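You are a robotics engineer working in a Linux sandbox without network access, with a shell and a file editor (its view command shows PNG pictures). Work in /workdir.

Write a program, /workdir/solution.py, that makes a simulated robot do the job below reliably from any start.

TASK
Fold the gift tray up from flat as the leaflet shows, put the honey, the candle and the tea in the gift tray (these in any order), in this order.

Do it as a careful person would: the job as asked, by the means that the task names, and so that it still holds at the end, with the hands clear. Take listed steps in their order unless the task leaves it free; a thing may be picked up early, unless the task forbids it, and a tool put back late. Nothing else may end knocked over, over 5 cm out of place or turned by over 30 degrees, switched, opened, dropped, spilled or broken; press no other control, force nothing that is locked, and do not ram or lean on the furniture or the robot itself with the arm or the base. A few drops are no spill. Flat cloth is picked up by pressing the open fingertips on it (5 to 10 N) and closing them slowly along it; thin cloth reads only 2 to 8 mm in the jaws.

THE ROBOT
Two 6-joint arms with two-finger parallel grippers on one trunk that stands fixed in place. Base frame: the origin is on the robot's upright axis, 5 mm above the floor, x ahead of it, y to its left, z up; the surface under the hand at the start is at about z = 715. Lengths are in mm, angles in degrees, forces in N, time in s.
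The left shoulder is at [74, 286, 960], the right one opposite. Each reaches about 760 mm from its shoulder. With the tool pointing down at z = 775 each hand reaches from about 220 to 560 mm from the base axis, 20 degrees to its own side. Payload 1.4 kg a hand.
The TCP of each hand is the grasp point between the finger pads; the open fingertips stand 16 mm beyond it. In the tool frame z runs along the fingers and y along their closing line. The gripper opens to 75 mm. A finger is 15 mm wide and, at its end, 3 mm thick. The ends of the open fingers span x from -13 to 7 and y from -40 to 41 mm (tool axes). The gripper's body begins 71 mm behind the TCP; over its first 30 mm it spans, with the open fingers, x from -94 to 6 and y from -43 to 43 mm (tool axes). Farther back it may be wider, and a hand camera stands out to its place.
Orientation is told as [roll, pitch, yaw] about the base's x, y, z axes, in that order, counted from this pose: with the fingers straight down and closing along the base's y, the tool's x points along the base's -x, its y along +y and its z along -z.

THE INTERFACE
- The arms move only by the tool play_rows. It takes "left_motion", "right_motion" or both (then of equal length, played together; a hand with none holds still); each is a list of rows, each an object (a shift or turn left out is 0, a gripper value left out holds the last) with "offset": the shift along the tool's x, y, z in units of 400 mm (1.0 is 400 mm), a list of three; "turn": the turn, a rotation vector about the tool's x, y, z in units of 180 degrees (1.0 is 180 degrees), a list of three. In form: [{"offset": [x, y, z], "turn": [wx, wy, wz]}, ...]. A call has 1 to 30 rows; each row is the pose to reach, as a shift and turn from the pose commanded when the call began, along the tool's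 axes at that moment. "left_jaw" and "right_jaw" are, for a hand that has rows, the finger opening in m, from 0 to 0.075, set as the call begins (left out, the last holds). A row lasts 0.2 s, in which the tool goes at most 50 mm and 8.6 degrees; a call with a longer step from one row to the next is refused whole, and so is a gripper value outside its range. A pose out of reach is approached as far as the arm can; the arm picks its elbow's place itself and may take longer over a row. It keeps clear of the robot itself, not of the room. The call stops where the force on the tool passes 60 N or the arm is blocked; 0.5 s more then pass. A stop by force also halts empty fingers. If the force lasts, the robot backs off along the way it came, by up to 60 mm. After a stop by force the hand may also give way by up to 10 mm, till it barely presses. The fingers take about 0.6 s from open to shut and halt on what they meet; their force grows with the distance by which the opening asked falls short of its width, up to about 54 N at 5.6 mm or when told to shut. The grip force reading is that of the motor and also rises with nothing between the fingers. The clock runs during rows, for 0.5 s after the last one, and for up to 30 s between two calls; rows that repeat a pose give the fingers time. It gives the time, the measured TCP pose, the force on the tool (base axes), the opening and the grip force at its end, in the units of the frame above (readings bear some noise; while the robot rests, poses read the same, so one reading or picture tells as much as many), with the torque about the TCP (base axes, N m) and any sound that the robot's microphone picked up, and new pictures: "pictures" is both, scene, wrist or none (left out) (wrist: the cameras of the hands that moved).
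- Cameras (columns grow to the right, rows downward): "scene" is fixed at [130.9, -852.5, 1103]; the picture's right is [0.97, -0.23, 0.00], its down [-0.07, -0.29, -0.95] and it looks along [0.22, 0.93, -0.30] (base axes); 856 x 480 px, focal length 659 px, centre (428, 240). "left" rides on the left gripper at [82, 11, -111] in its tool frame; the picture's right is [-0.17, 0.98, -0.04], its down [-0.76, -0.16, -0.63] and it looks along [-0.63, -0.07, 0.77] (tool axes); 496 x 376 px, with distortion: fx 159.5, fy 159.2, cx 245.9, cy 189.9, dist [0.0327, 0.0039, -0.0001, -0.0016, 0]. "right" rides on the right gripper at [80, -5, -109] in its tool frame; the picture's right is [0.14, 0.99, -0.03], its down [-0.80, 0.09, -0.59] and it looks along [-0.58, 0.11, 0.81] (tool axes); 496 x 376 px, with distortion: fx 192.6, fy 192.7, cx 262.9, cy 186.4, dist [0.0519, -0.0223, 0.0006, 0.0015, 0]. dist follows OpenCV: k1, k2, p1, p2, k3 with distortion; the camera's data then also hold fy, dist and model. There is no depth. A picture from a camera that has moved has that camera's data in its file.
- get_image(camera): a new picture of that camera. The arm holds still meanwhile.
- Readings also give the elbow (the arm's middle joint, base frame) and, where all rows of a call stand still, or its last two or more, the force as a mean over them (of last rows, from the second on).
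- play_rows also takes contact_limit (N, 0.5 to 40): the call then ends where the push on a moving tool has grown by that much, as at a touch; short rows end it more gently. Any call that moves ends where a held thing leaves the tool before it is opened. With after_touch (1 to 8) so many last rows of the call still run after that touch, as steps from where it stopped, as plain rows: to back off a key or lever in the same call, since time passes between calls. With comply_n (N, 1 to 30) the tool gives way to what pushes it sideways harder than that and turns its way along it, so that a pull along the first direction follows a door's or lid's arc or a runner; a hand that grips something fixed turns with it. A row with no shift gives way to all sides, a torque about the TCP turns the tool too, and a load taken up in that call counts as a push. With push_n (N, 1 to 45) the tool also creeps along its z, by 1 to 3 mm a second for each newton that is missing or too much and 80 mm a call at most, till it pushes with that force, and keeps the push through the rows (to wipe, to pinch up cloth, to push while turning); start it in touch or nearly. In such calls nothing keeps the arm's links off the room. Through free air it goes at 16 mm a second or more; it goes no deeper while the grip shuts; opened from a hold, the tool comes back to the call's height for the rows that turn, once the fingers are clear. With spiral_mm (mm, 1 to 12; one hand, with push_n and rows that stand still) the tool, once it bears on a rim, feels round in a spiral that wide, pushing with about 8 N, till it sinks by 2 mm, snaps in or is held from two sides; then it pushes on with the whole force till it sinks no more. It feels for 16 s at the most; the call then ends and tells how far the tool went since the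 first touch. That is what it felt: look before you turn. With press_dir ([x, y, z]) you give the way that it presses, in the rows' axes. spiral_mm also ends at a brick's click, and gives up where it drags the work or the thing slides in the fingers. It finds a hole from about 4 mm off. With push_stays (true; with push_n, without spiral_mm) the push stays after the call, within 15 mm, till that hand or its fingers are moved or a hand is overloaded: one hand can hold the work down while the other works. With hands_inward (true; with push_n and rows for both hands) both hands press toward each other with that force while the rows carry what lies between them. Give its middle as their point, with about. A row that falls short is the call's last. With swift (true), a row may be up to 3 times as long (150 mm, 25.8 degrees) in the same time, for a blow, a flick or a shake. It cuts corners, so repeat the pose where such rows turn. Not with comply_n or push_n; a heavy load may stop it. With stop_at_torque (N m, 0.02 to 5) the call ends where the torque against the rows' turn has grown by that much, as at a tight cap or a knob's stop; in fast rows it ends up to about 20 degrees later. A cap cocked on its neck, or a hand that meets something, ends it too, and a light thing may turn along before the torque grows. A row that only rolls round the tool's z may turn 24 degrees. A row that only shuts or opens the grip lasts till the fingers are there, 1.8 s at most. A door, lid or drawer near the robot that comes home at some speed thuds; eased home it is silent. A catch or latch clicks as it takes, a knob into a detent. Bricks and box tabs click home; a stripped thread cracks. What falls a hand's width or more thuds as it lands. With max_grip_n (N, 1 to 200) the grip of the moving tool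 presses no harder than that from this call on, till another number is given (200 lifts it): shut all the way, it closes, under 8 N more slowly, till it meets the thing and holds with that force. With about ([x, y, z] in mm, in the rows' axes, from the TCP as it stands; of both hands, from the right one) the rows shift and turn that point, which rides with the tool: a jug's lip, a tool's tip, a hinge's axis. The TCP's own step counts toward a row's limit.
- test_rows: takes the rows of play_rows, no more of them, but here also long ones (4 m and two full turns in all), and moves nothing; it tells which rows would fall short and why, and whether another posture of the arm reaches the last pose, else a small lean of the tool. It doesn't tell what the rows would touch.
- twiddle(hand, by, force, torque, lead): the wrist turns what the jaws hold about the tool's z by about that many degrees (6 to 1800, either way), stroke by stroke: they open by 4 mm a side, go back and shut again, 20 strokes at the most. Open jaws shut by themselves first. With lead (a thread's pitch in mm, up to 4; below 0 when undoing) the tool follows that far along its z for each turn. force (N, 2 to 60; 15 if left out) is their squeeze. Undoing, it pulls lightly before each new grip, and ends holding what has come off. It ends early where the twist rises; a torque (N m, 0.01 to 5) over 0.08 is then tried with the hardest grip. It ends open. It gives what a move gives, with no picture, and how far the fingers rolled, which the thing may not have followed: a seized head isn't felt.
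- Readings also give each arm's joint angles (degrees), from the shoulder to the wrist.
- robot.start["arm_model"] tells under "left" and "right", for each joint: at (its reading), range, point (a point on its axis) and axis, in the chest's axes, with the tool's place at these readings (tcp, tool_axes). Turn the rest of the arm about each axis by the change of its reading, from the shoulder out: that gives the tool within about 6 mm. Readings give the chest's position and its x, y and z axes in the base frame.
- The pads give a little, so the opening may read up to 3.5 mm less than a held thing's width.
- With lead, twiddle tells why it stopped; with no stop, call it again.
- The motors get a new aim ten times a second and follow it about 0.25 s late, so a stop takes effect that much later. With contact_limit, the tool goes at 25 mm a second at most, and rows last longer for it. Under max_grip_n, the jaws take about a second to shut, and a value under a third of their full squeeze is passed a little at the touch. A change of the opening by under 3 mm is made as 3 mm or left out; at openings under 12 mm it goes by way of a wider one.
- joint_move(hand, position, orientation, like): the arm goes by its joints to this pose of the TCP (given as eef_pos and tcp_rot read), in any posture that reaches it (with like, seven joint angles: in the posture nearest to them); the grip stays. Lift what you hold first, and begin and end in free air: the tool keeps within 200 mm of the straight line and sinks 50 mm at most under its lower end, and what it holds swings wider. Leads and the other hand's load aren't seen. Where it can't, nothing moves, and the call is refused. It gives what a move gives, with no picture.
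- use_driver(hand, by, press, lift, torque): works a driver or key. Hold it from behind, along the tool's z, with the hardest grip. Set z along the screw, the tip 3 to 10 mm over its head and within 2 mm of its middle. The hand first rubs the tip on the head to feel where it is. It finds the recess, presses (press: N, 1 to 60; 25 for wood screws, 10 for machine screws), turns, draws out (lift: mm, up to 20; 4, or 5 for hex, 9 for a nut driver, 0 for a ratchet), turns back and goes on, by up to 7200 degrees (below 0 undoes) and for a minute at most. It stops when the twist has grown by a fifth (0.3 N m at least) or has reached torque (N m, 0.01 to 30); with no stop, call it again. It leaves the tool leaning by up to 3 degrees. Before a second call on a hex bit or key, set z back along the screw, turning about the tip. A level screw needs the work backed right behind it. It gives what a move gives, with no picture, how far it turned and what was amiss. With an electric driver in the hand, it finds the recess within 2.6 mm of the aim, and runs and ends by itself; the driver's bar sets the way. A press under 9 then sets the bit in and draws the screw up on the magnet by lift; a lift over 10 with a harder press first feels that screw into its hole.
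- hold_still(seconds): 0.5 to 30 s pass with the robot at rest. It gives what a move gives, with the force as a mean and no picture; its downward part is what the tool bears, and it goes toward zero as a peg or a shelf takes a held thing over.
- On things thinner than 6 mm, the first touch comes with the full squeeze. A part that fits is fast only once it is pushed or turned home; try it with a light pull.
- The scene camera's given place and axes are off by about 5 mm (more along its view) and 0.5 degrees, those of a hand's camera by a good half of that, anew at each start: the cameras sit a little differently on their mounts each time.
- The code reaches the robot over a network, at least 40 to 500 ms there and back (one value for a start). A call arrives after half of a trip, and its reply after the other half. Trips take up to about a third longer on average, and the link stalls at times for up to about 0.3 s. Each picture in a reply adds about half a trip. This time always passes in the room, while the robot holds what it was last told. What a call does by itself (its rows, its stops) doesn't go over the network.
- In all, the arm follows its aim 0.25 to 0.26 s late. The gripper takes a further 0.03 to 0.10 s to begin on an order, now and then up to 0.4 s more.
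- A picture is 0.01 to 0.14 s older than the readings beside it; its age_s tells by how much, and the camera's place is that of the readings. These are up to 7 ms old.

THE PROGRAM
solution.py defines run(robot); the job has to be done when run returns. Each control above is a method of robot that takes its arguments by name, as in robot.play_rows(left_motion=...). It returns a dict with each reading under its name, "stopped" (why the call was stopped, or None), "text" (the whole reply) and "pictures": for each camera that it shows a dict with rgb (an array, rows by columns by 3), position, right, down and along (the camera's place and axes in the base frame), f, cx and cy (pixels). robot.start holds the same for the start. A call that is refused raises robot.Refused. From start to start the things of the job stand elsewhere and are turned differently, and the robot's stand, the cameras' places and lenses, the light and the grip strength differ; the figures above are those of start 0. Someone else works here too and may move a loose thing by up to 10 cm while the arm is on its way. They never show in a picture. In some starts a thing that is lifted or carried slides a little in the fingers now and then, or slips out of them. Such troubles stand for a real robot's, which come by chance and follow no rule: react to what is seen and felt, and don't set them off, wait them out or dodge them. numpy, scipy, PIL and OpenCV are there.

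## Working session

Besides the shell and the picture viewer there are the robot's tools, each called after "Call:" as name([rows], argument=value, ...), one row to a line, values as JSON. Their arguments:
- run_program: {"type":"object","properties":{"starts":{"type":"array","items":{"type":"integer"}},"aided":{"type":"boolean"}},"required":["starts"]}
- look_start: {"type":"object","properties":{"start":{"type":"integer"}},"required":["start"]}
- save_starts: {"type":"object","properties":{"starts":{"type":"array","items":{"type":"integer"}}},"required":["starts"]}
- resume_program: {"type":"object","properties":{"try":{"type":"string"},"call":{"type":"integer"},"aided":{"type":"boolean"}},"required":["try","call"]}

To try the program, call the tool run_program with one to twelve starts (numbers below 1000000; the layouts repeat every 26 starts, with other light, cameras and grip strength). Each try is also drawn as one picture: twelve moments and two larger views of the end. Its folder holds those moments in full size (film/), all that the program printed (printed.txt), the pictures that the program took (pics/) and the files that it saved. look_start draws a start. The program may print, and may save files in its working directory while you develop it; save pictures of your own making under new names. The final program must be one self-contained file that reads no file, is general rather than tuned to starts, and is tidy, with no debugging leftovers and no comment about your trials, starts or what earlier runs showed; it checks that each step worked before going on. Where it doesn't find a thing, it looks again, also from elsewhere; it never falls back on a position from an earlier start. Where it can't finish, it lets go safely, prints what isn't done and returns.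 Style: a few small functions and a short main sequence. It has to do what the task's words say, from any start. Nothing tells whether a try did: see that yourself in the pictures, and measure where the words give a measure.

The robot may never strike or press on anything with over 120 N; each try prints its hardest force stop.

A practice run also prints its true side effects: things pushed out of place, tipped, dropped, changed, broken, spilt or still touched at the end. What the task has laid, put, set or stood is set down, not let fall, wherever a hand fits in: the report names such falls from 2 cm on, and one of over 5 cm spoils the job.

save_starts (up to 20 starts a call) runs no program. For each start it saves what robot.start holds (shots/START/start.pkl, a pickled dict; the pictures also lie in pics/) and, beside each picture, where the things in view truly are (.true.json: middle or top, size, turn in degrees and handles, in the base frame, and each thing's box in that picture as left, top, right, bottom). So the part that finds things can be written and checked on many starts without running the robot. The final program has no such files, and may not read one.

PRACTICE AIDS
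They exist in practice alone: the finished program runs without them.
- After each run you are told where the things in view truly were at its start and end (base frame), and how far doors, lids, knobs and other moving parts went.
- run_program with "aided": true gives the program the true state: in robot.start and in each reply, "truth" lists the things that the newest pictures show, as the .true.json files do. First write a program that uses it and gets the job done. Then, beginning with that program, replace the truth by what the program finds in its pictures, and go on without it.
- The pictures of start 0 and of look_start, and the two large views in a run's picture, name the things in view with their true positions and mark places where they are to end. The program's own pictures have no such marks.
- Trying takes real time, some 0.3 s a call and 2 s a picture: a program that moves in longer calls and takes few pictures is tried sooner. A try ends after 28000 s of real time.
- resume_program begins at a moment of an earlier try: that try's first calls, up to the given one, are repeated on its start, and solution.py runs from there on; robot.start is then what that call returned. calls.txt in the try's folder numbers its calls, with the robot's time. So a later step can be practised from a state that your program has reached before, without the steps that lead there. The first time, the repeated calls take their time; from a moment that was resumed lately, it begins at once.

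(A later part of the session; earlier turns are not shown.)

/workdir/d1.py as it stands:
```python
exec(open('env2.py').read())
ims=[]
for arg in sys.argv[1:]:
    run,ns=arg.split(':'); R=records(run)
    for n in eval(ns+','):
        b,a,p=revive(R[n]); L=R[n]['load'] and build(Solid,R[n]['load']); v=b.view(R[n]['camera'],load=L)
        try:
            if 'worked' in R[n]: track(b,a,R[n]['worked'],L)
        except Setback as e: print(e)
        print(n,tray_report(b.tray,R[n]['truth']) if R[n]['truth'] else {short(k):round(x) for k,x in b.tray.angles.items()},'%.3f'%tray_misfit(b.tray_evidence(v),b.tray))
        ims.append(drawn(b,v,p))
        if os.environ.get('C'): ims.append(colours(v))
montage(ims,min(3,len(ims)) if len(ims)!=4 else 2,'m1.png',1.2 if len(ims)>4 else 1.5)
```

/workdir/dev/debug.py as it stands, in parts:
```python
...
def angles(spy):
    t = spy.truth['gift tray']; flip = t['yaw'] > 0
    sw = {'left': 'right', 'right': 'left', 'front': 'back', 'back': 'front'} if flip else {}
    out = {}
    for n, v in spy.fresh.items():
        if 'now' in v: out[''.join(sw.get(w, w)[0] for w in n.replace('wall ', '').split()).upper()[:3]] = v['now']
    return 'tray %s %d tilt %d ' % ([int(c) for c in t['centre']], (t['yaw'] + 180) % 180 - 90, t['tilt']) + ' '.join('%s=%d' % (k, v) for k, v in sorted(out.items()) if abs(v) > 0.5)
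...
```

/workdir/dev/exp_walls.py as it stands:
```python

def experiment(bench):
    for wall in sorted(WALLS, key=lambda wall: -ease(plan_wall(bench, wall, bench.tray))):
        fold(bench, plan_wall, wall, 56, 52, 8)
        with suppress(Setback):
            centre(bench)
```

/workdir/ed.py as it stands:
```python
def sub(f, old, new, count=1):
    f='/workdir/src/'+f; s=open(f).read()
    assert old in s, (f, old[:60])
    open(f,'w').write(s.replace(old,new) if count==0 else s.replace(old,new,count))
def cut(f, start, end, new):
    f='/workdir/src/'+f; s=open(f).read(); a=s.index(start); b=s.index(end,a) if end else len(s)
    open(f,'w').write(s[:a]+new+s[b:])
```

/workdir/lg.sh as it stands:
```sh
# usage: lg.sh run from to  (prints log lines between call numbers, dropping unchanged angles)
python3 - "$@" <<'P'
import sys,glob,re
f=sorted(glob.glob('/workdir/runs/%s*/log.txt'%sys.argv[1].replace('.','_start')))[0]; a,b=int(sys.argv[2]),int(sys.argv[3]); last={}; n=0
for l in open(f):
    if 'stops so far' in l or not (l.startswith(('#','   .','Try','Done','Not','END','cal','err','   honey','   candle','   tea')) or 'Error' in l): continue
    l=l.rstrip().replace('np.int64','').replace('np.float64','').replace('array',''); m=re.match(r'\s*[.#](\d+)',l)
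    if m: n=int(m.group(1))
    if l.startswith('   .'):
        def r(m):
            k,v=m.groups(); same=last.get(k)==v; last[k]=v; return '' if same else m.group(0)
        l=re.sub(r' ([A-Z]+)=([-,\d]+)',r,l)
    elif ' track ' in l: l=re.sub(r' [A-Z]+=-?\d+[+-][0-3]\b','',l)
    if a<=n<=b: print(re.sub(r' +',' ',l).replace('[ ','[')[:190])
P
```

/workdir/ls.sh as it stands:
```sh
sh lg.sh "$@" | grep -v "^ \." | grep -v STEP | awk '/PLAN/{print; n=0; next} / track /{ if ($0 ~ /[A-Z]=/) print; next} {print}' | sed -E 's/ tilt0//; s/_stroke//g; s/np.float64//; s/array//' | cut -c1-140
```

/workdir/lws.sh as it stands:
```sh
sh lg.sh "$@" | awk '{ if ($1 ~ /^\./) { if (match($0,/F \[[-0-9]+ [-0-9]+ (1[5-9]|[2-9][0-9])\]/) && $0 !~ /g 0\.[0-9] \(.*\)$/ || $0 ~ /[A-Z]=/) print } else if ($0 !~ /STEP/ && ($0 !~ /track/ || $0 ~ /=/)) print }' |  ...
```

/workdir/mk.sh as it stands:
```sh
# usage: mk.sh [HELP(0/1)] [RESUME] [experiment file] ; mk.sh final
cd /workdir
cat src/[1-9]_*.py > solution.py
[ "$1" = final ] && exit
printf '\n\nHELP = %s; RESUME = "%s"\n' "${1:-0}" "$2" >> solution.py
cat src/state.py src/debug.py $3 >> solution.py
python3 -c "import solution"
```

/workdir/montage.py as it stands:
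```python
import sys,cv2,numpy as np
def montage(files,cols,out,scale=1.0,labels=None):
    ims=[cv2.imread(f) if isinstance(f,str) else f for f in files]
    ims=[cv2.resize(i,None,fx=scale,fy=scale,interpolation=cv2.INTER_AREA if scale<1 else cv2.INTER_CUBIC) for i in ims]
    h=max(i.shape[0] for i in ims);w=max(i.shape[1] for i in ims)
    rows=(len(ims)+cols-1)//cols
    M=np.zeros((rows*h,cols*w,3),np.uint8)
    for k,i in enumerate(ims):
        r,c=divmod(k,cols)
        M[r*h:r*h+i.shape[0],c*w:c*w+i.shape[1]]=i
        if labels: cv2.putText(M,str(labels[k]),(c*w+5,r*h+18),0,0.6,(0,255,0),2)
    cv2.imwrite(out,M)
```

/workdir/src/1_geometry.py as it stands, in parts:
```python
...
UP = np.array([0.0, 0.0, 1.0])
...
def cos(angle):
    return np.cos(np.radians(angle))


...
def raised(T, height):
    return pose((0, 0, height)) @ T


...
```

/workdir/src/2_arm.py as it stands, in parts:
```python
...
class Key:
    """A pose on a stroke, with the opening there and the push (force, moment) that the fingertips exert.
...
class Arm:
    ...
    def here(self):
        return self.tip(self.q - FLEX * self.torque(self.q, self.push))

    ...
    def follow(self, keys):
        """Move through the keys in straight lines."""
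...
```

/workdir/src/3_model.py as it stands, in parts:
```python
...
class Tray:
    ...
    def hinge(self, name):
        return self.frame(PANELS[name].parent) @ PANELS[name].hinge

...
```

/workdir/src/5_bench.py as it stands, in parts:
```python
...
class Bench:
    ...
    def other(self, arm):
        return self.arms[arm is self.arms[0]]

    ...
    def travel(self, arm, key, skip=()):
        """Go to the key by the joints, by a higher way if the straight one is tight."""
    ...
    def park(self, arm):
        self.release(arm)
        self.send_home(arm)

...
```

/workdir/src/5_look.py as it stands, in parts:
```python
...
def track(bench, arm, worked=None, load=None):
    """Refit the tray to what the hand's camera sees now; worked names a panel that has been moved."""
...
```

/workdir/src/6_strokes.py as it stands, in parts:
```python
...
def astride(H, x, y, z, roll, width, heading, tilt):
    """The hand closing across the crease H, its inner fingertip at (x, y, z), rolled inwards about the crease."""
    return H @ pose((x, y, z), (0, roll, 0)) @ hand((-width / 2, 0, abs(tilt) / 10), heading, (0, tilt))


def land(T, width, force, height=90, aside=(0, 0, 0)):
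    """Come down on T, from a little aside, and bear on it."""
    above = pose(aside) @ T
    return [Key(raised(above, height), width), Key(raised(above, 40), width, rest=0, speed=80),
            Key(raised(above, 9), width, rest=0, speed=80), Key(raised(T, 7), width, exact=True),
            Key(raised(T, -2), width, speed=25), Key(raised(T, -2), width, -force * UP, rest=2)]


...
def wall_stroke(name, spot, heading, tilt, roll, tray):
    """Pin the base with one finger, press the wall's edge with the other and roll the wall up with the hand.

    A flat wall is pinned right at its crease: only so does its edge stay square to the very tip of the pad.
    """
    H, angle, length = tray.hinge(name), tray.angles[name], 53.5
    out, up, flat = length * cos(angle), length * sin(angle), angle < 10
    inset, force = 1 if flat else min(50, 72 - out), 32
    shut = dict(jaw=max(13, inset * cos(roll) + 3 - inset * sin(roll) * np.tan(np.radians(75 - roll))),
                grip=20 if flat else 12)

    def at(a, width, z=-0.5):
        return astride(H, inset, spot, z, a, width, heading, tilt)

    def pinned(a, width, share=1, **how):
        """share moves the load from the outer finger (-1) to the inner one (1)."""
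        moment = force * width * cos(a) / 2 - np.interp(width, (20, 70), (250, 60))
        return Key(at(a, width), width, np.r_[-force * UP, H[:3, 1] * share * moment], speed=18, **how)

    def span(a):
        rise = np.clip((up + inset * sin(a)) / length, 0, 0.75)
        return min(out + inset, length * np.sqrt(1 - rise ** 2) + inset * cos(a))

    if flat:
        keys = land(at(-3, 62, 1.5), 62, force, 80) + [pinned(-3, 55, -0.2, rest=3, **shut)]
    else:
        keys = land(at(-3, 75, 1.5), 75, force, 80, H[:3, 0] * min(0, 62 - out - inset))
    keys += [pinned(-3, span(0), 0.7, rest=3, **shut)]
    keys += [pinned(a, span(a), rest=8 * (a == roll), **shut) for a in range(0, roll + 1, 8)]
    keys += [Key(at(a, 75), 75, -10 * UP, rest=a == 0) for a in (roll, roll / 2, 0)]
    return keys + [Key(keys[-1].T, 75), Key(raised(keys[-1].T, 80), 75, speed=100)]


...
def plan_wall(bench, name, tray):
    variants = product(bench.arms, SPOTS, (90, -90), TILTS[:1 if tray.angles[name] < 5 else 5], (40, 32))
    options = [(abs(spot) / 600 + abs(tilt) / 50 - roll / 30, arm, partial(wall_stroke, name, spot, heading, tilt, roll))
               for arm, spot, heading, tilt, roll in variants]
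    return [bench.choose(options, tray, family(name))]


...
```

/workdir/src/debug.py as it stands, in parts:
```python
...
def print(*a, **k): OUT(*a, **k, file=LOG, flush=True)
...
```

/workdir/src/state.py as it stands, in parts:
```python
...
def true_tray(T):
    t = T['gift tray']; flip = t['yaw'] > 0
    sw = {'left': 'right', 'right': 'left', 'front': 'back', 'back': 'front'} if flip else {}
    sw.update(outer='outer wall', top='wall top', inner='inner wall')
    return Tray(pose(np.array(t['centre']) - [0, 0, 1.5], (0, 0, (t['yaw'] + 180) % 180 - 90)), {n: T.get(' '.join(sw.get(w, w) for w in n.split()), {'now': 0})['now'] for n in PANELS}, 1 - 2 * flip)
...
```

```bash
cd /workdir && grep TRIAL runs/084*/log.txt; ls runs/084*/v*
```

```text
#143 TRIAL 1 [(-0.2, 20), (0.7, 20)] -3.2>0.0(52.2,17) -2.9>0.2(52.2,17) -2.4>0.8(52.1,17) -1.2>1.9(52.1,16) 0.3>3.1(51.1,16) 2.6>5.2(50.4,17)
#166 TRIAL 5 [(-0.2, 20), (0.7, 20)] -3.0>0.1(55.8,16) -2.6>0.3(55.8,16) -2.1>0.9(55.7,17) -1.0>2.0(55.7,16) -0.1>3.0(55.6,17) 2.0>5.2(55.5,16) 4.0>7.4(55.4,16) 5.9>9.5(55.3,16)
#188 TRIAL 9 [(-0.2, 20), (0.7, 20)] -2.8>0.1(59.8,16) -2.7>0.1(59.8,16) -2.1>0.7(59.8,17) -0.7>2.4(59.7,16) 0.2>3.5(59.6,16) 2.0>5.5(59.5,16) 4.2>7.8(59.4,17) 6.0>10.0(59.2,16)
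#210 TRIAL 16 [(-0.2, 20), (0.7, 20)] -2.5>0.1(66.1,16) -2.4>0.1(66.1,16) -2.1>0.4(66.0,17) -1.3>1.5(66.0,17) -0.1>2.9(65.9,16) 1.9>5.4(65.8,17) 4.3>8.5(65.6,17) 6.2>10.8(65.4,16)
#236 TRIAL 8 [(-0.2, 20), (0.7, 20)] -2.7>0.1(58.3,16) -2.6>0.1(58.3,16) -2.2>0.7(58.3,17) 0.4>3.5(58.2,16) 2.2>5.6(58.0,16) 4.1>7.7(57.9,16) 6.0>9.8(57.8,16) 8.0>12.1(57.6,17) 10.3>14.3(57.4,17) 12.3>16.1(57.2,17) 14.6>18.5(57.0,17) 16.5>3.5(41.5,0)
runs/084_start13/v0128.png
runs/084_start13/v0138.png
runs/084_start13/v0142.png
runs/084_start13/v0148.png
runs/084_start13/v0158.png
runs/084_start13/v0162.png
runs/084_start13/v0165.png
runs/084_start13/v0171.png
runs/084_start13/v0180.png
runs/084_start13/v0184.png
runs/084_start13/v0187.png
runs/084_start13/v0193.png
runs/084_start13/v0202.png
runs/084_start13/v0206.png
runs/084_start13/v0209.png
runs/084_start13/v0215.png
runs/084_start13/v0224.png
runs/084_start13/v0227.png
runs/084_start13/v0230.png
```

```bash
cd /workdir && python3 - <<'E'
import cv2, numpy as np
from montage import montage
ims=[cv2.resize(cv2.imread('runs/084_start13/v%04d.png'%n)[120:230,160:320],None,fx=4,fy=4,interpolation=cv2.INTER_CUBIC) for n in (202,209,224,230)]
montage(ims,2,'m1.png',1)
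E
```

```text
(no output)
```

View /workdir/m1.png

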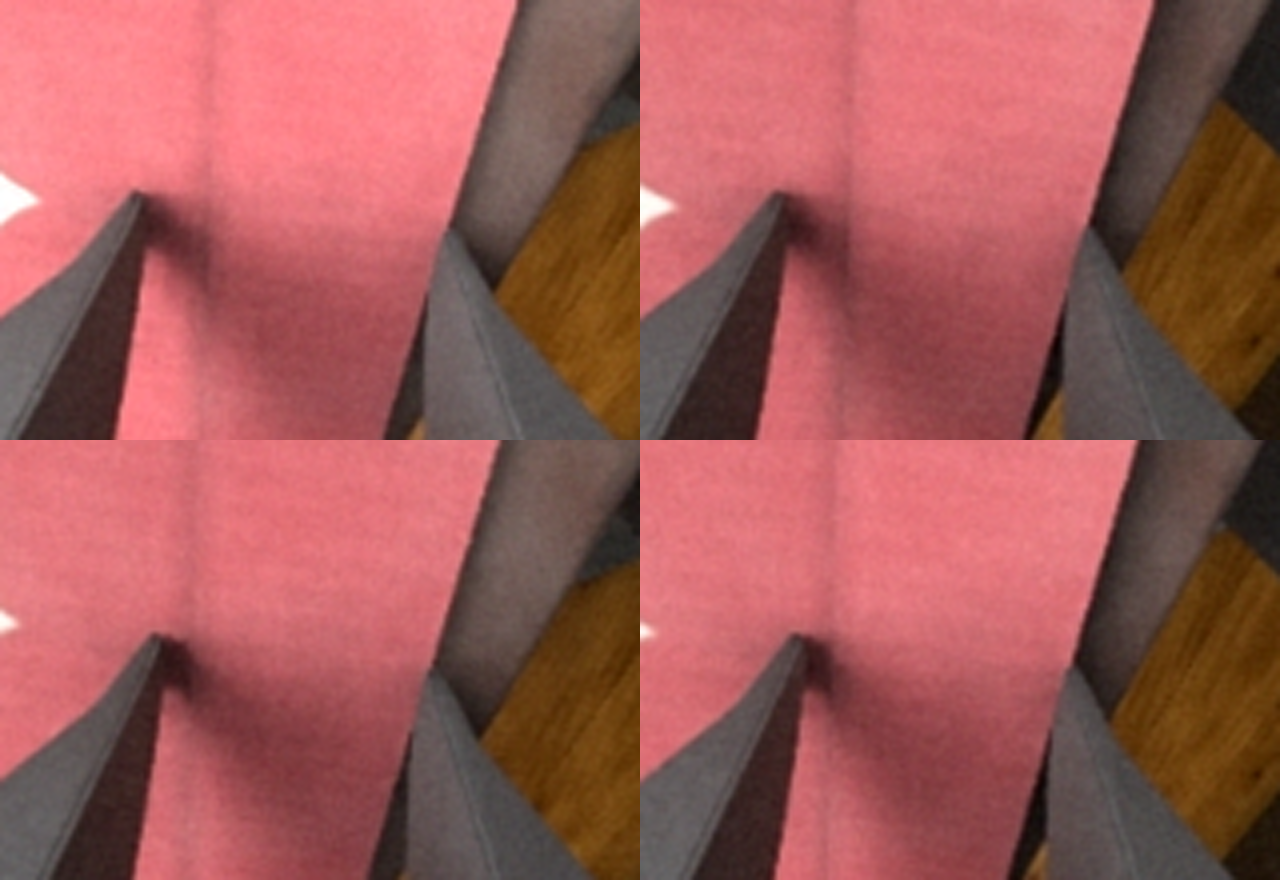

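```bash
cd /workdir && cat > exp.py <<'E'

def experiment(b):
    name = WHICH
    _, arm, stroke = plan_wall(b, name, b.tray)[0]
    b.park(b.other(arm))
    for inset, grip, t0, t1, top in TRIALS:
        b.travel(arm, stroke(b.tray)[0]); track(b, arm); force = 32
        _, spot, heading, tilt, roll = stroke.args; H = b.tray.hinge(name); w = 52 + inset
        def at(a, width, z=-0.5, tilt=t0): return astride(H, inset, spot, z, a, width, heading, tilt)
        def pinned(a, width, share=1, tilt=t0, **how):
            return Key(at(a, width, tilt=tilt), width, np.r_[-force * UP, H[:3, 1] * share * force * width * cos(a) / 2], speed=18, jaw=40, grip=grip, **how)
        arm.follow(land(at(-3, min(75, w + 8), 1.5), min(75, w + 8), force, 80) + [pinned(-3, w, 0.3, rest=10)])
        out = []
        for a, t in [(-3, t0), (-3, (t0 + t1) / 2), (-3, t1)][2 * (t0 == t1):] + [(a, t1) for a in np.arange(-1.5, 40, 1.5 if top < 20 else 3)]:
            arm.follow([pinned(a, w, 1, t, rest=2)])
            W = true_tray(b.robot.truth).angles[name]; T = inv(H) @ arm.here(); out.append('%.1f' % W + '(%.1f,%d)' % (arm.width, round(arm.squeeze)) * (a == -3 or top > 20))
            if arm.width < 45 or W > top: break
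        print('#%d TRIAL' % b.robot.n, inset, grip, t0, t1, *out, arm.squeeze)
        arm.follow([Key(at(0, 75), 75, -10 * UP), Key(at(0, 75), 75), Key(raised(at(0, 75), 80), 75)])
        b.tray.angles[name] = 0
WHICH = 'front wall'; TRIALS = [(8, 4, 0, 0, 12), (8, 4, 0, 20, 12), (8, 4, 0, -20, 12), (8, 4, 15, -15, 12), (8, 4, -15, 15, 12), (8, 7, 0, 0, 12), (8, 20, 0, -20, 40)]
E
sh mk.sh 0 083_start13/s126 exp.py
```

```text
(no output)
```

Call:
resume_program(try="083_start13", call=126, aided=true)

```text
start 13: the program ran to its end; ended at 505 s after 152 calls; force stops 0; side effects: none; picture: runs/085_start13/film.png
truly, at the start (base frame, mm): gift tray middle [333.0, -120.0, 723.0], turned -105.0 degrees; honey middle [413.0, 233.0, 752.0], turned 98.0 degrees; gift tray inside top [337.0, -121.0, 724.0], turned -105.0 degrees; candle middle [504.0, -275.0, 755.0], turned 85.0 degrees; tea middle [456.0, -394.0, 760.0], turned -35.0 degrees; gift tray right back ear middle [389.0, -269.0, 723.0], turned to 0.0 degrees (shut 90.0, open 0.0); gift tray right inner wall middle [285.0, -303.0, 723.0], turned to 0.0 degrees (shut 90.0, open 0.0); gift tray left front ear middle [277.0, 28.0, 723.0], turned to 0.0 degrees (shut 90.0, open 0.0); gift tray right wall top middle [293.0, -275.0, 723.0], turned to 0.0 degrees (shut 90.0, open 0.0); gift tray right outer wall middle [300.0, -246.0, 723.0], turned to 0.0 degrees (shut 90.0, open 0.0); gift tray left outer wall middle [366.0, 6.0, 723.0], turned to 0.0 degrees (shut 90.0, open 0.0); gift tray left wall top middle [373.0, 35.0, 723.0], turned to 0.0 degrees (shut 90.0, open 0.0); gift tray front wall middle [243.0, -97.0, 723.0], turned to 0.0 degrees (shut 90.0, open 0.0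); gift tray left inner wall middle [381.0, 63.0, 723.0], turned to 0.0 degrees (shut 90.0, open 0.0); gift tray back wall middle [423.0, -144.0, 723.0], turned to 0.0 degrees (shut 90.0, open 0.0); gift tray left back ear middle [454.0, -18.0, 723.0], turned to 0.0 degrees (shut 90.0, open 0.0)
truly, at the end (base frame, mm): gift tray middle [411.0, -26.0, 723.0], turned -91.0 degrees; honey middle [413.0, 233.0, 752.0], turned 98.0 degrees; gift tray inside top [415.0, -26.0, 724.0], turned -91.0 degrees; candle middle [504.0, -275.0, 755.0], turned 85.0 degrees; tea middle [456.0, -394.0, 760.0], turned -35.0 degrees; gift tray front wall middle [318.0, -24.0, 723.0], turned to 0.8 degrees (shut 90.0, open 0.0); gift tray left front ear middle [322.0, 106.0, 723.0], turned to 0.1 degrees (shut 90.0, open 0.0); gift tray right front ear middle [316.0, -153.0, 723.0], turned to 0.5 degrees (shut 90.0, open 0.0); gift tray left outer wall middle [414.0, 104.0, 723.0], turned to 0.1 degrees (shut 90.0, open 0.0); gift tray back wall middle [485.0, -27.0, 748.0], turned to 73.7 degrees (shut 90.0, open 0.0); gift tray right outer wall middle [408.0, -156.0, 723.0], turned to 0.2 degrees (shut 90.0, open 0.0); gift tray left wall top middle [414.0, 134.0, 723.0], turned to -0.0 degrees (shut 90.0, open 0.0); gift tray right wall top middle [407.0, -186.0, 723.0], turned to 0.0 degrees (shut 90.0, open 0.0); gift tray left back ear middle [487.0, 102.0, 747.0], turned to -0.3 degrees (shut 90.0, open 0.0); gift tray left inner wall middle [415.0, 163.0, 723.0], turned to -0.0 degrees (shut 90.0, open 0.0); gift tray right back ear middle [482.0, -157.0, 747.0], turned to -0.3 degrees (shut 90.0, open 0.0)
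truly, parts that move: gift tray right back ear turns from 90 (shut) to 0 (open) degrees: 0 at the start, -0.3 to 0 on the way, -0.3 at the end; gift tray right inner wall turns from 90 (shut) to 0 (open) degrees: 0 at the start, 0 to 0 on the way, 0 at the end; gift tray left front ear turns from 90 (shut) to 0 (open) degrees: 0 at the start, 0 to 0.1 on the way, 0.1 at the end; gift tray right wall top turns from 90 (shut) to 0 (open) degrees: 0 at the start, 0 to 0 on the way, 0 at the end; gift tray right outer wall turns from 90 (shut) to 0 (open) degrees: 0 at the start, 0 to 0.5 on the way, 0.2 at the end; gift tray left outer wall turns from 90 (shut) to 0 (open) degrees: 0 at the start, 0 to 0.2 on the way, 0.1 at the end; gift tray left wall top turns from 90 (shut) to 0 (open) degrees: 0 at the start, 0 to 0 on the way, -0 at the end; gift tray front wall turns from 90 (shut) to 0 (open) degrees: 0 at the start, 0 to 14.5 on the way, 0.8 at the end
END calls 278 time 505.4 cpu 3
```

```bash
cd /workdir && grep -E "TRIAL|Error|Setback" runs/085*/log.txt
```

```text
#144 TRIAL 8 4 0 0 0.1(58.4,7) 1.5 3.0 4.6 6.3 7.6 8.9 0.0 0.1
#167 TRIAL 8 4 0 20 0.1(58.4,6) 1.4(58.3,6) 1.2(58.3,7) 1.6 2.3 4.1 5.9 7.0 8.7 9.4 0.0 0.0
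#189 TRIAL 8 4 0 -20 0.2(58.5,7) 0.1(58.5,7) 0.1(58.5,7) 1.0 3.0 4.9 6.1 7.6 9.0 0.0 0.1
#209 TRIAL 8 4 15 -15 0.2(57.8,16) 0.0(52.4,7) 0.1(52.3,6) 1.9 3.7 4.7 6.3 0.3 0.1
#232 TRIAL 8 4 -15 15 0.4(59.3,6) 0.6(59.3,7) 1.0(59.2,6) 1.5 2.2 3.4 5.1 7.1 8.2 9.4 0.1 0.1
#253 TRIAL 8 7 0 0 0.2(57.9,7) 1.5 3.5 4.7 6.5 8.0 9.1 0.0 0.0
#275 TRIAL 8 20 0 -20 0.2(58.2,16) 0.0(58.2,16) 0.6(51.3,17) 2.4(51.2,16) 5.6(51.1,17) 8.5(51.0,16) 11.6(51.0,16) 14.5(50.9,16) 0.9(39.2,0) 0.1
```

```bash
cd /workdir && python3 - <<'E'
from ed import *
sub('6_strokes.py','''    A flat wall is pinned right at its crease: only so does its edge stay square to the very tip of the pad.
''','''    A flat wall needs a firm grip; the base is then pinned close to the crease, which catches the finger if it slides.
''')
sub('6_strokes.py','inset, force = 1 if flat','inset, force = 5 if flat')
sub('6_strokes.py','grip=20 if flat else 12)','grip=34 if flat else 12)')
sub('6_strokes.py','''        keys = land(at(-3, 62, 1.5), 62, force, 80) + [pinned(-3, 55, -0.2, rest=3, **shut)]
    else:
        keys = land(at(-3, 75, 1.5), 75, force, 80, H[:3, 0] * min(0, 62 - out - inset))
    keys += [pinned(-3, span(0), 0.7, rest=3, **shut)]
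    keys += [pinned(a, span(a), rest=8 * (a == roll), **shut) for a in range(0, roll + 1, 8)]
''','''        keys = land(at(-3, 65, 1.5), 65, force, 80) + [pinned(-3, 56, -0.2)]
    else:
        keys = land(at(-3, 75, 1.5), 75, force, 80, H[:3, 0] * min(0, 62 - out - inset))
    keys += [pinned(-3, span(0), 0.7, rest=3, **shut), pinned(1, span(0), rest=3 * flat, **shut)]
    keys += [pinned(a, span(a), rest=8 * (a == roll), **shut) for a in range(8, roll + 1, 8)]
''')
E
cp exp.py dev/exp_wall4.py; sh mk.sh 0 077_start13/s43 dev/exp_walls.py
```

```text
(no output)
```

Call:
resume_program(try="077_start13", call=43, aided=true)

```text
start 13: the program ran to its end; ended at 380 s after 140 calls; force stops 0; side effects: none; picture: runs/086_start13/film.png
truly, at the start (base frame, mm): gift tray middle [333.0, -120.0, 723.0], turned -105.0 degrees; honey middle [413.0, 233.0, 752.0], turned 98.0 degrees; gift tray inside top [337.0, -121.0, 724.0], turned -105.0 degrees; candle middle [504.0, -275.0, 755.0], turned 85.0 degrees; tea middle [456.0, -394.0, 760.0], turned -35.0 degrees; gift tray right back ear middle [389.0, -269.0, 723.0], turned to 0.0 degrees (shut 90.0, open 0.0); gift tray right inner wall middle [285.0, -303.0, 723.0], turned to 0.0 degrees (shut 90.0, open 0.0); gift tray left front ear middle [277.0, 28.0, 723.0], turned to 0.0 degrees (shut 90.0, open 0.0); gift tray right wall top middle [293.0, -275.0, 723.0], turned to 0.0 degrees (shut 90.0, open 0.0); gift tray right outer wall middle [300.0, -246.0, 723.0], turned to 0.0 degrees (shut 90.0, open 0.0); gift tray left outer wall middle [366.0, 6.0, 723.0], turned to 0.0 degrees (shut 90.0, open 0.0); gift tray left wall top middle [373.0, 35.0, 723.0], turned to 0.0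 degrees (shut 90.0, open 0.0); gift tray front wall middle [243.0, -97.0, 723.0], turned to 0.0 degrees (shut 90.0, open 0.0); gift tray left inner wall middle [381.0, 63.0, 723.0], turned to 0.0 degrees (shut 90.0, open 0.0); gift tray back wall middle [423.0, -144.0, 723.0], turned to 0.0 degrees (shut 90.0, open 0.0); gift tray left back ear middle [454.0, -18.0, 723.0], turned to 0.0 degrees (shut 90.0, open 0.0)
truly, at the end (base frame, mm): gift tray middle [406.0, -28.0, 723.0], turned -92.0 degrees; honey middle [413.0, 233.0, 752.0], turned 98.0 degrees; gift tray inside top [410.0, -28.0, 724.0], turned -92.0 degrees; candle middle [504.0, -275.0, 755.0], turned 85.0 degrees; tea middle [456.0, -394.0, 760.0], turned -35.0 degrees; gift tray front wall middle [329.0, -26.0, 747.0], turned to 67.0 degrees (shut 90.0, open 0.0); gift tray back wall middle [480.0, -30.0, 748.0], turned to 72.6 degrees (shut 90.0, open 0.0); gift tray left front ear middle [333.0, 104.0, 746.0], turned to 0.3 degrees (shut 90.0, open 0.0); gift tray right front ear middle [326.0, -155.0, 746.0], turned to 0.3 degrees (shut 90.0, open 0.0); gift tray left outer wall middle [409.0, 102.0, 723.0], turned to 0.4 degrees (shut 90.0, open 0.0); gift tray right outer wall middle [402.0, -158.0, 723.0], turned to 0.4 degrees (shut 90.0, open 0.0); gift tray left back ear middle [483.0, 100.0, 747.0], turned to 0.2 degrees (shut 90.0, open 0.0); gift tray right back ear middle [476.0, -159.0, 747.0], turned to 0.1 degrees (shut 90.0, open 0.0); gift tray left wall top middle [410.0, 132.0, 723.0], turned to -0.0 degrees (shut 90.0, open 0.0); gift tray right wall top middle [401.0, -188.0, 723.0], turned to 0.0 degrees (shut 90.0, open 0.0); gift tray left inner wall middle [411.0, 161.0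, 723.0], turned to 0.0 degrees (shut 90.0, open 0.0)
truly, parts that move: gift tray right back ear turns from 90 (shut) to 0 (open) degrees: 0 at the start, 0 to 0.1 on the way, 0.1 at the end; gift tray right inner wall turns from 90 (shut) to 0 (open) degrees: 0 at the start, 0 to 0 on the way, -0 at the end; gift tray left front ear turns from 90 (shut) to 0 (open) degrees: 0 at the start, 0 to 0.3 on the way, 0.3 at the end; gift tray right wall top turns from 90 (shut) to 0 (open) degrees: 0 at the start, 0 to 0 on the way, 0 at the end; gift tray right outer wall turns from 90 (shut) to 0 (open) degrees: 0 at the start, 0 to 0.6 on the way, 0.4 at the end; gift tray left outer wall turns from 90 (shut) to 0 (open) degrees: 0 at the start, 0 to 0.7 on the way, 0.4 at the end; gift tray left wall top turns from 90 (shut) to 0 (open) degrees: 0 at the start, 0 to 0 on the way, -0 at the end; gift tray front wall turns from 90 (shut) to 0 (open) degrees: 0 at the start, 0 to 120.3 on the way, 67 at the end
END calls 183 time 380.1 cpu 13
```

```bash
cd /workdir && sh lws.sh 086 0 500
```

```text
#43 t80 PLAN 1.0 r wall_stroke ['back wall', 0, -90, 0, 40]
 .52 r [96 5 5] err [7 5 5] F [3 1 30] w 58.1 g 14.4 (336,-121,-15)
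 .53 r [98 5 1] err [7 5 2] F [-2 -1 32] w 50.0 g 30.5 (333,-120,-14)
 .54 r [97 5 6] err [6 6 4] F [1 0 30] w 50.0 g 30.0 (333,-120,-14) BW=4
 .56 r [88 1 19] err [4 1 0] F [3 -1 34] w 48.3 g 33.1 (332,-120,-14) BW=42
 .57 r [107 3 2] err [8 3 1] F [-1 -2 11] w 74.9 g 0.1 (332,-119,-14) BW=18
#61 t117 PLAN 1.0 r wall_stroke ['back wall', 0, -90, 0, 40]
 .71 r [88 6 5] err [6 6 6] F [0 1 30] w 69.6 g 14.7 (333,-120,-14)
 .73 r [73 6 18] err [5 6 -2] F [4 -2 31] w 46.1 g 9.3 (320,-113,-13) BW=62
 .74 r [87 2 2] err [4 2 1] F [0 -2 10] w 74.9 g 0.1 (313,-114,-13) BW=30
#78 track (313,-114,-13) d[1.9 -1.4 1.2] 1.3 tilt0 BW=30-12
#78 t153 PLAN 1.0 r wall_stroke ['back wall', 35, -90, 0, 40]
#80 track (313,-114,-13) d[-1.5 0.7 0.1] 1.5 tilt0 BW=30-4
 .88 r [83 -29 4] err [4 6 5] F [1 1 30] w 60.8 g 4.6 (316,-114,-13) BW=42
 .90 r [61 -34 7] err [-3 1 -11] F [3 -1 26] w 12.1 g 2.0 (317,-114,-13) BW=129
 .91 r [88 -30 3] err [8 5 2] F [-1 -1 10] w 74.2 g 0.0 (311,-110,-14) BW=73
#95 t191 PLAN 1.0 r grip_stroke ['back wall', 35, -90, 10]
 .102 r [73 -32 39] err [0 3 2] F [0 0 1] w 2.4 g 19.0 (312,-108,-14) BW=79
 .104 r [134 76 36] err [-1 1 -1] F [-4 -4 0] w 50.3 g 0.0 (388,-30,-2) BW=73
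#109 t221 PLAN 1.0 r wall_stroke ['front wall', 0, 90, 0, 32]
 .119 r [-91 3 0] err [-1 3 1] F [-6 -2 34] w 56.8 g 8.1 (384,-30,-2)
 .120 r [-93 1 0] err [-2 1 0] F [-2 0 33] w 52.8 g 32.7 (386,-30,-2)
 .121 r [-92 1 2] err [-2 2 0] F [-3 0 33] w 52.6 g 31.9 (386,-30,-2) FW=4
#128 t259 PLAN 1.0 l wall_stroke ['front wall', 35, -90, 0, 32]
 .139 l [-95 36 2] err [-5 1 2] F [-5 -1 33] w 56.0 g 0.1 (388,-26,-2) BW=72
 .140 l [-96 35 2] err [-5 0 3] F [0 -4 33] w 47.8 g 30.7 (389,-26,-2)
 .141 l [-96 36 4] err [-5 1 2] F [-4 -2 34] w 47.8 g 30.4 (389,-26,-2) FW=3
 .143 l [-88 34 19] err [-2 -1 3] F [-3 0 34] w 47.5 g 33.5 (389,-26,-2) FW=34
 .144 l [-105 43 6] err [-6 8 5] F [0 -1 9] w 74.3 g 0.0 (390,-26,-2) FW=12
#148 t302 PLAN 1.0 r wall_stroke ['front wall', -35, 90, -10, 40]
 .159 r [-87 -37 0] err [-4 -2 -1] F [-2 -1 33] w 62.4 g 14.1 (390,-29,-2)
 .161 r [-80 -33 21] err [-9 2 -1] F [-3 1 33] w 48.3 g 13.4 (391,-30,-2) FW=57
 .162 r [-93 -39 2] err [-8 -4 0] F [0 1 9] w 74.9 g 0.0 (401,-30,-2) FW=27
#166 t344 PLAN 1.0 r wall_stroke ['front wall', -70, 90, 0, 32]
 .176 r [-80 -69 -1] err [-1 1 -1] F [-1 -1 32] w 58.8 g 4.4 (400,-29,-2) FW=35
 .178 r [-58 -64 8] err [11 6 -9] F [-1 -1 31] w 12.6 g 0.2 (398,-27,-1) FW=120
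 .179 r [-86 -67 1] err [-6 3 0] F [0 1 6] w 74.9 g 0.0 (404,-28,-1) FW=67
END calls 183 time 380.1 cpu 13
```

```bash
cd /workdir && python3 - <<'E'
from ed import *
sub('6_strokes.py','inset, force = 5 if flat','inset, force = 2.5 if flat')
sub('6_strokes.py','land(at(-3, 65, 1.5), 65, force, 80) + [pinned(-3, 56, -0.2)]','land(at(-3, 63, 1.5), 63, force, 80) + [pinned(-3, 54, -0.2)]')
E
cat le.sh; sh ls.sh 077.15 300 600 | cut -c1-170 | tail -32
```

```text
sh lg.sh "$@" | grep -E "[LR][OTI]=|PLAN|TEXT|BAD|Trying|Done|END" | grep -v track | sed -E 's/ g [0-9.]+//; s/ \([-0-9,]+\)//; s/ w ([0-9]+)\.[0-9]/ w\1/; s/ err / /; s/_stroke//g; s/ [lr] \[/ [/' | cut -c1-130
#303 t600 PLAN 1.0 l grip ['front wall', 0, -90, 0]
#319 t637 PLAN 1.0 l hold [] + 1.0 r ear ['right back ear', (0), 0, ([0., 0.])]
#337 t669 PLAN 1.0 l prop ['front wall', 0, -90, 0]
#357 t698 PLAN 1.0 l prop ['back wall', 0, 90, 0]
#375 t719 PLAN 1.0 r hold [] + 1.0 l nudge ['left outer', 0, 90, 0, 8]
#396 t756 PLAN 0.3 r hold [] + 0.8 l end ['left outer', 90, -20, 35]
#411 track (372,52,-12) d[-0.9 -2.9 -1. ] 2.2 RBE=72+7
#436 TEXT heard: click, click
#446 track (372,52,-12) d[1.3 -1.3 -0.4] 1.8 BW=88+4 LFE=89-6 LBE=89-6 RBE=71+8
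#446 t833 PLAN 1.0 l hold [] + 1.0 r nudge ['right outer', 0, -90, 0, 8]
#452 track (372,52,-12) d[0.7 -2.3 0. ] 1.7 RBE=71+8
#461 track (372,52,-12) d[-0.7 0.8 -1.7] 2.4 RBE=71+6
#472 t880 PLAN 0.3 l hold [] + 0.4 r end ['right outer', -90, 10, 35]
#520 track (372,52,-12) d[3.9 0.3 0.5] 1.8 RBE=80-4 RT=84-25 RI=0+29
#520 t951 PLAN 0.5 l hold [] + 0.8 r end ['right outer', -90, 10, 28]
#522 track (372,52,-12) d[3.1 2.2 -2.4] 1.8 RT=84-23 RI=0+28
#552 track (372,52,-12) d[3.4 0. 0.3] 2.2 RFE=67+15 RT=85-51 RI=0+58
TypeError: Spy.__getattr__.<locals>.call() takes 0 positional arguments but 1 was given
END calls 552 time 997.7 cpu 74
```

```bash
cd /workdir && sh le.sh 077.15 462 552; sh lg.sh 077.15 470 484 | grep track; python3 d1.py 077.15:472,520,552
```

```text
 .469 [5 -159 63] [5 8 -11] F [3 0 -1] w0 RO=8 RT=72 RI=11
 .470 [0 -170 99] [0 -1 1] F [0 0 -1] w0 RT=36
#472 t880 PLAN 0.3 l hold [] + 0.4 r end ['right outer', -90, 10, 35]
 .493 [-6 -193 24] [-6 -7 -5] F [2 0 0] w0 RT=44 RI=2
 .494 [-3 -165 13] [-3 -1 -1] F [-2 -4 2] w0 RO=4 RT=60 RI=5
 .495 [-4 -162 22] [-4 -6 -8] F [0 -3 -3] w0 RO=13 RT=55 RI=4
 .496 [-4 -162 34] [-4 -14 -12] F [1 -2 -4] w14 RBE=73 RO=26 RT=56
 .497 [-5 -166 43] [-5 -18 -11] F [0 -4 -3] w44 RBE=74 RO=27 RT=72 RI=7
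 .498 [-4 -146 59] [-4 -13 -8] F [0 -3 -3] w44 RT=85 RI=9
 .499 [-3 -125 64] [-3 -9 -5] F [-2 -4 2] w44 RO=14 RT=83 RI=7
 .500 [-4 -107 59] [-4 -7 -4] F [-2 -3 2] w44 RBE=75 RO=18 RT=102 RI=8
 .501 [-4 -99 48] [-4 -8 -2] F [-2 -4 3] w44 RBE=80 RO=15 RT=118
 .502 [-4 -95 36] [-4 -6 -2] F [-2 -3 2] w44 RFE=92 RBE=92 RO=11 RT=133
 .503 [-3 -93 22] [-3 -5 0] F [-3 -3 3] w41 RFE=99 RBE=99 RO=7 RT=146
 .504 [-2 -100 16] [-2 -7 1] F [-1 0 4] w28 RFE=101 RBE=101 RO=3 RT=153
 .505 [-2 -95 17] [-2 0 -1] F [-2 -4 2] w39 RFE=98 RBE=98 RO=4 RT=149 RI=7
 .506 [0 -105 21] [0 -8 3] F [2 2 2] w13 FW=88 RFE=90 RBE=90 RO=-3 RT=150
 .507 [0 -105 22] [0 -8 6] F [2 3 3] w12 FW=87 RFE=89 RI=6
 .509 [-1 -103 24] [-1 -1 9] F [-2 -2 12] w10 RFE=90 RO=-2
 .510 [-1 -101 26] [-1 3 9] F [-1 -2 15] w9 RBE=91 RO=-1 RT=148 RI=8
 .511 [-1 -101 26] [-1 4 8] F [-1 -2 16] w9 RBE=90 RT=147 RI=9
 .512 [0 -98 14] [0 4 -3] F [2 3 -2] w28 FW=87 RFE=104 RBE=105 RT=157 RI=11
 .513 [1 -88 16] [1 12 0] F [1 4 0] w3 RFE=102 RBE=102 RT=155 RI=12
 .515 [0 -86 18] [0 18 1] F [0 -2 11] w7 RFE=104 RBE=105 RO=2 RT=92
 .517 [-1 -103 14] [-1 -3 -2] F [2 3 -2] w74 RT=84
#520 t951 PLAN 0.5 l hold [] + 0.8 r end ['right outer', -90, 10, 28]
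 .528 [-1 -160 7] [-1 -6 -2] F [-3 -3 2] w0 RO=1 RT=89
 .529 [-6 -158 13] [-5 -12 -9] F [0 -2 1] w0 RO=7 RT=98
 .530 [-6 -147 25] [-6 -12 -11] F [0 -2 1] w0 RO=10 RT=112 RI=1
 .531 [-4 -144 30] [-4 -9 -6] F [-1 -2 2] w54 RT=115 RI=2
 .532 [-4 -122 51] [-4 -4 -6] F [-1 -2 -3] w54 RO=11 RT=118
 .533 [0 -95 61] [0 -1 -1] F [0 0 -2] w47 RBE=82 RO=8 RT=129 RI=3
 .534 [0 -88 56] [1 0 0] F [-2 -1 1] w29 RBE=80 RO=5 RT=92 RI=1
 .544 [3 -106 15] [3 -4 -2] F [2 3 -2] w27 FW=89 LT=86 RFE=75 RBE=80 RO=3
 .548 [2 -106 15] [2 -3 -2] F [1 2 -1] w27 RFE=69 RBE=80 RO=2
 .549 [-2 -104 14] [-2 -4 -3] F [2 3 -2] w74 RFE=67 RT=85
END calls 552 time 997.7 cpu 74
#472 track (372,52,-12) d[0.3 -2.7 -1.5] 2.1 tilt0
#477 track (372,52,-12) d[3. 0.2 -0. ] 2.0 tilt0
472 (372,52,-12) d[ 0.3 -2.7 -1.5] 2.1 tilt0 FW=89-1 BW=88+1 LFE=89+0 LBE=89+0 LO=89+0 LT=87+3 LI=92-2 RFE=83+0 RBE=71+1 RT=36+1 0.008
520 (372,52,-12) d[3.9 0.3 0.5] 1.8 tilt0 FW=88-2 BW=89+3 LFE=89+0 LBE=89+0 LO=89+0 LT=87+3 LI=92-2 RFE=84-1 RBE=80-4 RO=2-2 RT=84-25 RI=0+29 0.007
552 (372,52,-12) d[3.4 0.  0.3] 2.2 tilt0 FW=90-2 BW=90+2 LFE=89+0 LBE=89+0 LO=89+0 LT=86+3 LI=92-2 RFE=67+15 RBE=80-1 RO=2-3 RT=85-51 RI=0+58 0.015
```

View /workdir/m1.png

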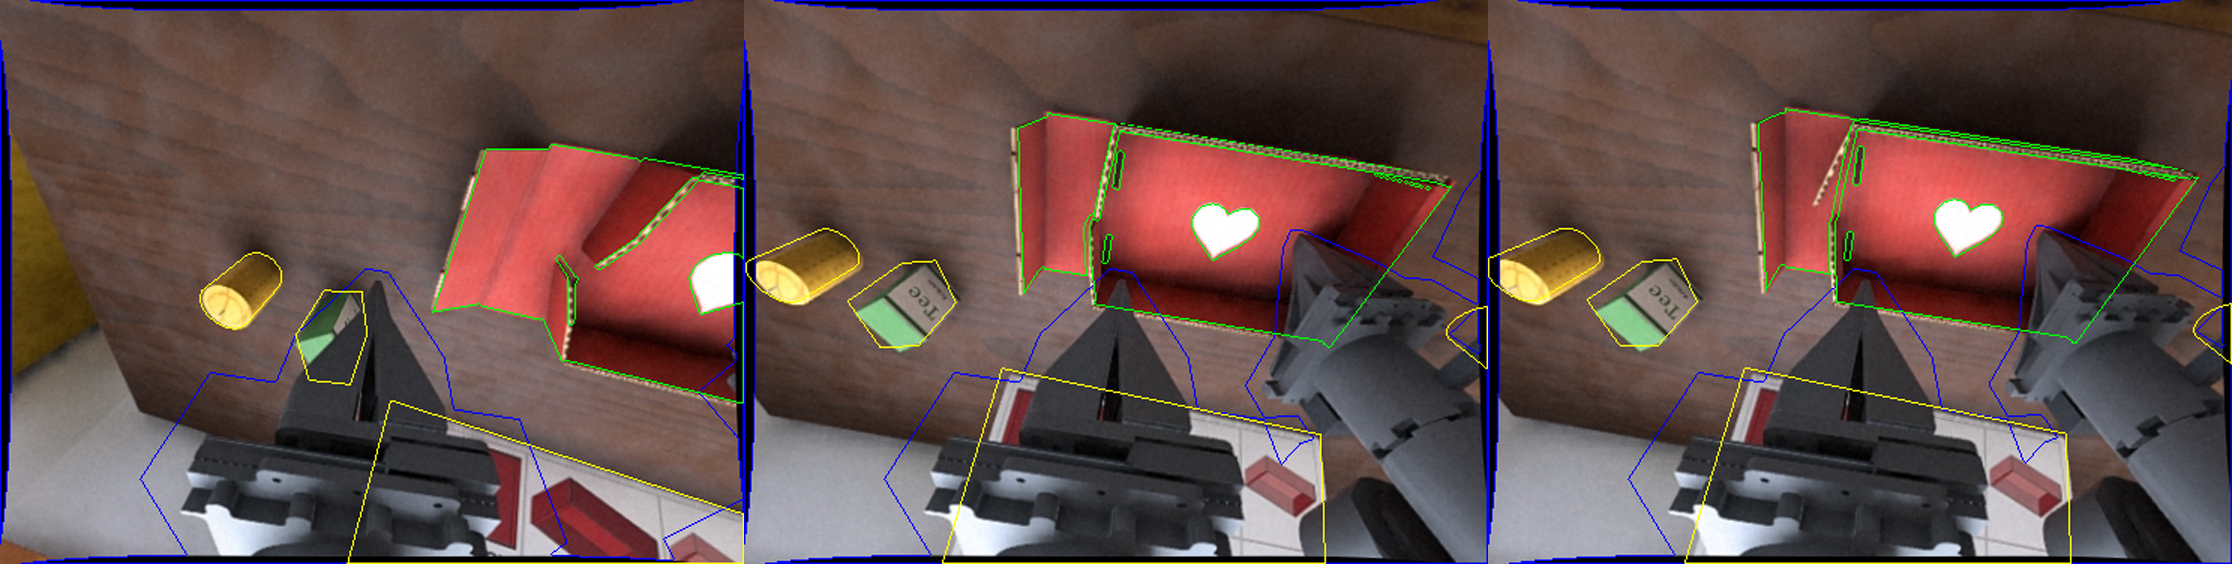

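```bash
cd /workdir && sh le.sh 074 0 600 | head -32; sh le.sh 077.15 410 445
```

```text
#445 t884 PLAN 0.9 l hold [] + 1.0 r end ['right outer', -90, 0, 42]
 .446 [-1 -204 85] [-1 -1 -2] F [3 2 -1] w0 FW=87 BW=89 LFE=89 LBE=89 LO=89 LT=89 LI=89 RFE=85 RBE=84 RO=21 RT=58 RI=48
 .455 [-3 -148 17] [-3 -3 -5] F [2 -1 -2] w0 RO=23
 .456 [-4 -139 29] [-4 -5 -6] F [2 -1 -3] w0 RBE=85 RO=40
 .457 [-5 -139 29] [-5 -5 -6] F [0 -1 -2] w55 RFE=87 RBE=88 RO=71
 .458 [1 -119 53] [1 -2 -3] F [2 -1 -3] w55 RFE=85 RBE=85 RO=42
 .459 [0 -97 60] [1 -4 -1] F [-1 -2 -1] w48 RFE=88 RBE=88 RO=74
 .460 [0 -91 56] [0 -4 1] F [-2 -4 3] w29 RFE=90 RBE=90 RO=90
 .461 [0 -96 50] [0 -5 -3] F [-2 -3 4] w19 RFE=89 RBE=89 RO=86 RT=67
 .462 [0 -96 36] [0 -3 -10] F [-1 0 4] w16 RO=88 RT=92 RI=69
 .463 [0 -94 32] [0 -1 -8] F [-1 -2 8] w17 RT=91 RI=70
 .464 [-2 -91 27] [-2 2 -7] F [1 -1 0] w28 RO=87 RT=79 RI=69
 .465 [-2 -92 17] [-1 1 2] F [0 0 3] w28 RO=88 RT=83 RI=70
 .466 [-1 -99 17] [-1 0 2] F [2 2 0] w10 RO=90 RT=69 RI=107
#467 TEXT heard: click, click
 .467 [0 -101 16] [0 1 1] F [-4 -8 1] w10 FW=87 RFE=90 RBE=90 RT=79 RI=101
 .468 [3 -101 18] [3 3 3] F [-5 -9 2] w13 RT=88 RI=92
 .469 [4 -102 23] [4 4 5] F [-4 -10 4] w16 z2 tilt2 RT=93 RI=86
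 .470 [0 -105 20] [0 0 1] F [3 4 -1] w44 FW=89 RFE=89 RBE=89 RO=89 RT=91 RI=87
END calls 474 time 927.4 cpu 3
 .419 [4 191 27] [4 4 -2] F [-2 -1 2] w0 LO=3 LT=44 LI=2
 .420 [-1 165 13] [-1 0 -2] F [0 3 2] w0 LT=62 LI=5
 .421 [-1 162 24] [-1 5 -7] F [2 5 -2] w0 BW=90 LO=14 LT=55 LI=3
 .422 [-1 153 43] [-1 4 -5] F [3 5 -2] w14 FW=89 BW=88 LFE=85 LBE=84 LO=42 LT=49 LI=2
 .423 [1 153 51] [1 5 -4] F [0 1 -3] w44 BW=87 LFE=87 LBE=85 LO=56 LT=46 RBE=71
 .424 [2 137 64] [2 3 -4] F [3 3 -2] w44 LBE=87 LO=66 LT=47
 .425 [1 117 68] [1 1 -3] F [2 3 -1] w44 LFE=88 LBE=88 LO=79
 .426 [1 100 62] [1 -1 -2] F [3 3 -1] w44 LFE=90 LBE=90 LO=90 LT=54 LI=3
 .427 [0 95 52] [0 3 0] F [-2 3 4] w44 LT=74 LI=7
 .428 [3 84 42] [3 -5 3] F [-3 1 3] w44 LT=92 LI=9
 .429 [5 85 29] [5 -4 6] F [-2 2 4] w41 LT=99 LI=26
 .430 [6 95 23] [6 3 8] F [-3 1 14] w21 LT=98 LI=59
 .431 [5 94 18] [5 -1 -1] F [-1 2 2] w39 LI=54
 .432 [5 99 20] [5 3 0] F [3 2 0] w27 LFE=93 LBE=92 LT=77 LI=88
 .433 [5 102 20] [5 4 3] F [2 2 1] w12 LFE=90 LBE=90 LT=72 LI=107
 .434 [5 102 19] [5 2 3] F [1 -1 2] w9 LFE=89 LBE=89 LT=70 LI=109
 .435 [5 102 19] [6 0 3] F [-4 6 8] w10 LFE=90 LBE=90 LT=77 LI=102
#436 TEXT heard: click, click
 .436 [6 103 20] [6 -1 2] F [0 8 12] w14 LT=81 LI=98
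 .437 [6 104 20] [6 0 1] F [0 7 13] w16 LT=83 LI=96
 .438 [1 102 17] [1 0 -1] F [2 0 -1] w27 BW=88 LFE=89 LBE=89 LO=89 LI=95
 .439 [-2 102 14] [-2 3 -3] F [1 0 0] w9 LO=90 LT=84 LI=96
 .440 [-2 102 14] [-2 0 -3] F [-5 7 8] w10 LFE=90 LBE=90 LT=85 LI=95
 .441 [-2 103 14] [-2 -1 -4] F [-2 8 11] w14 LT=87 LI=93
 .442 [-5 102 14] [-5 0 -4] F [0 -1 -3] w28 LFE=89 LBE=89 LO=89 LI=92
```

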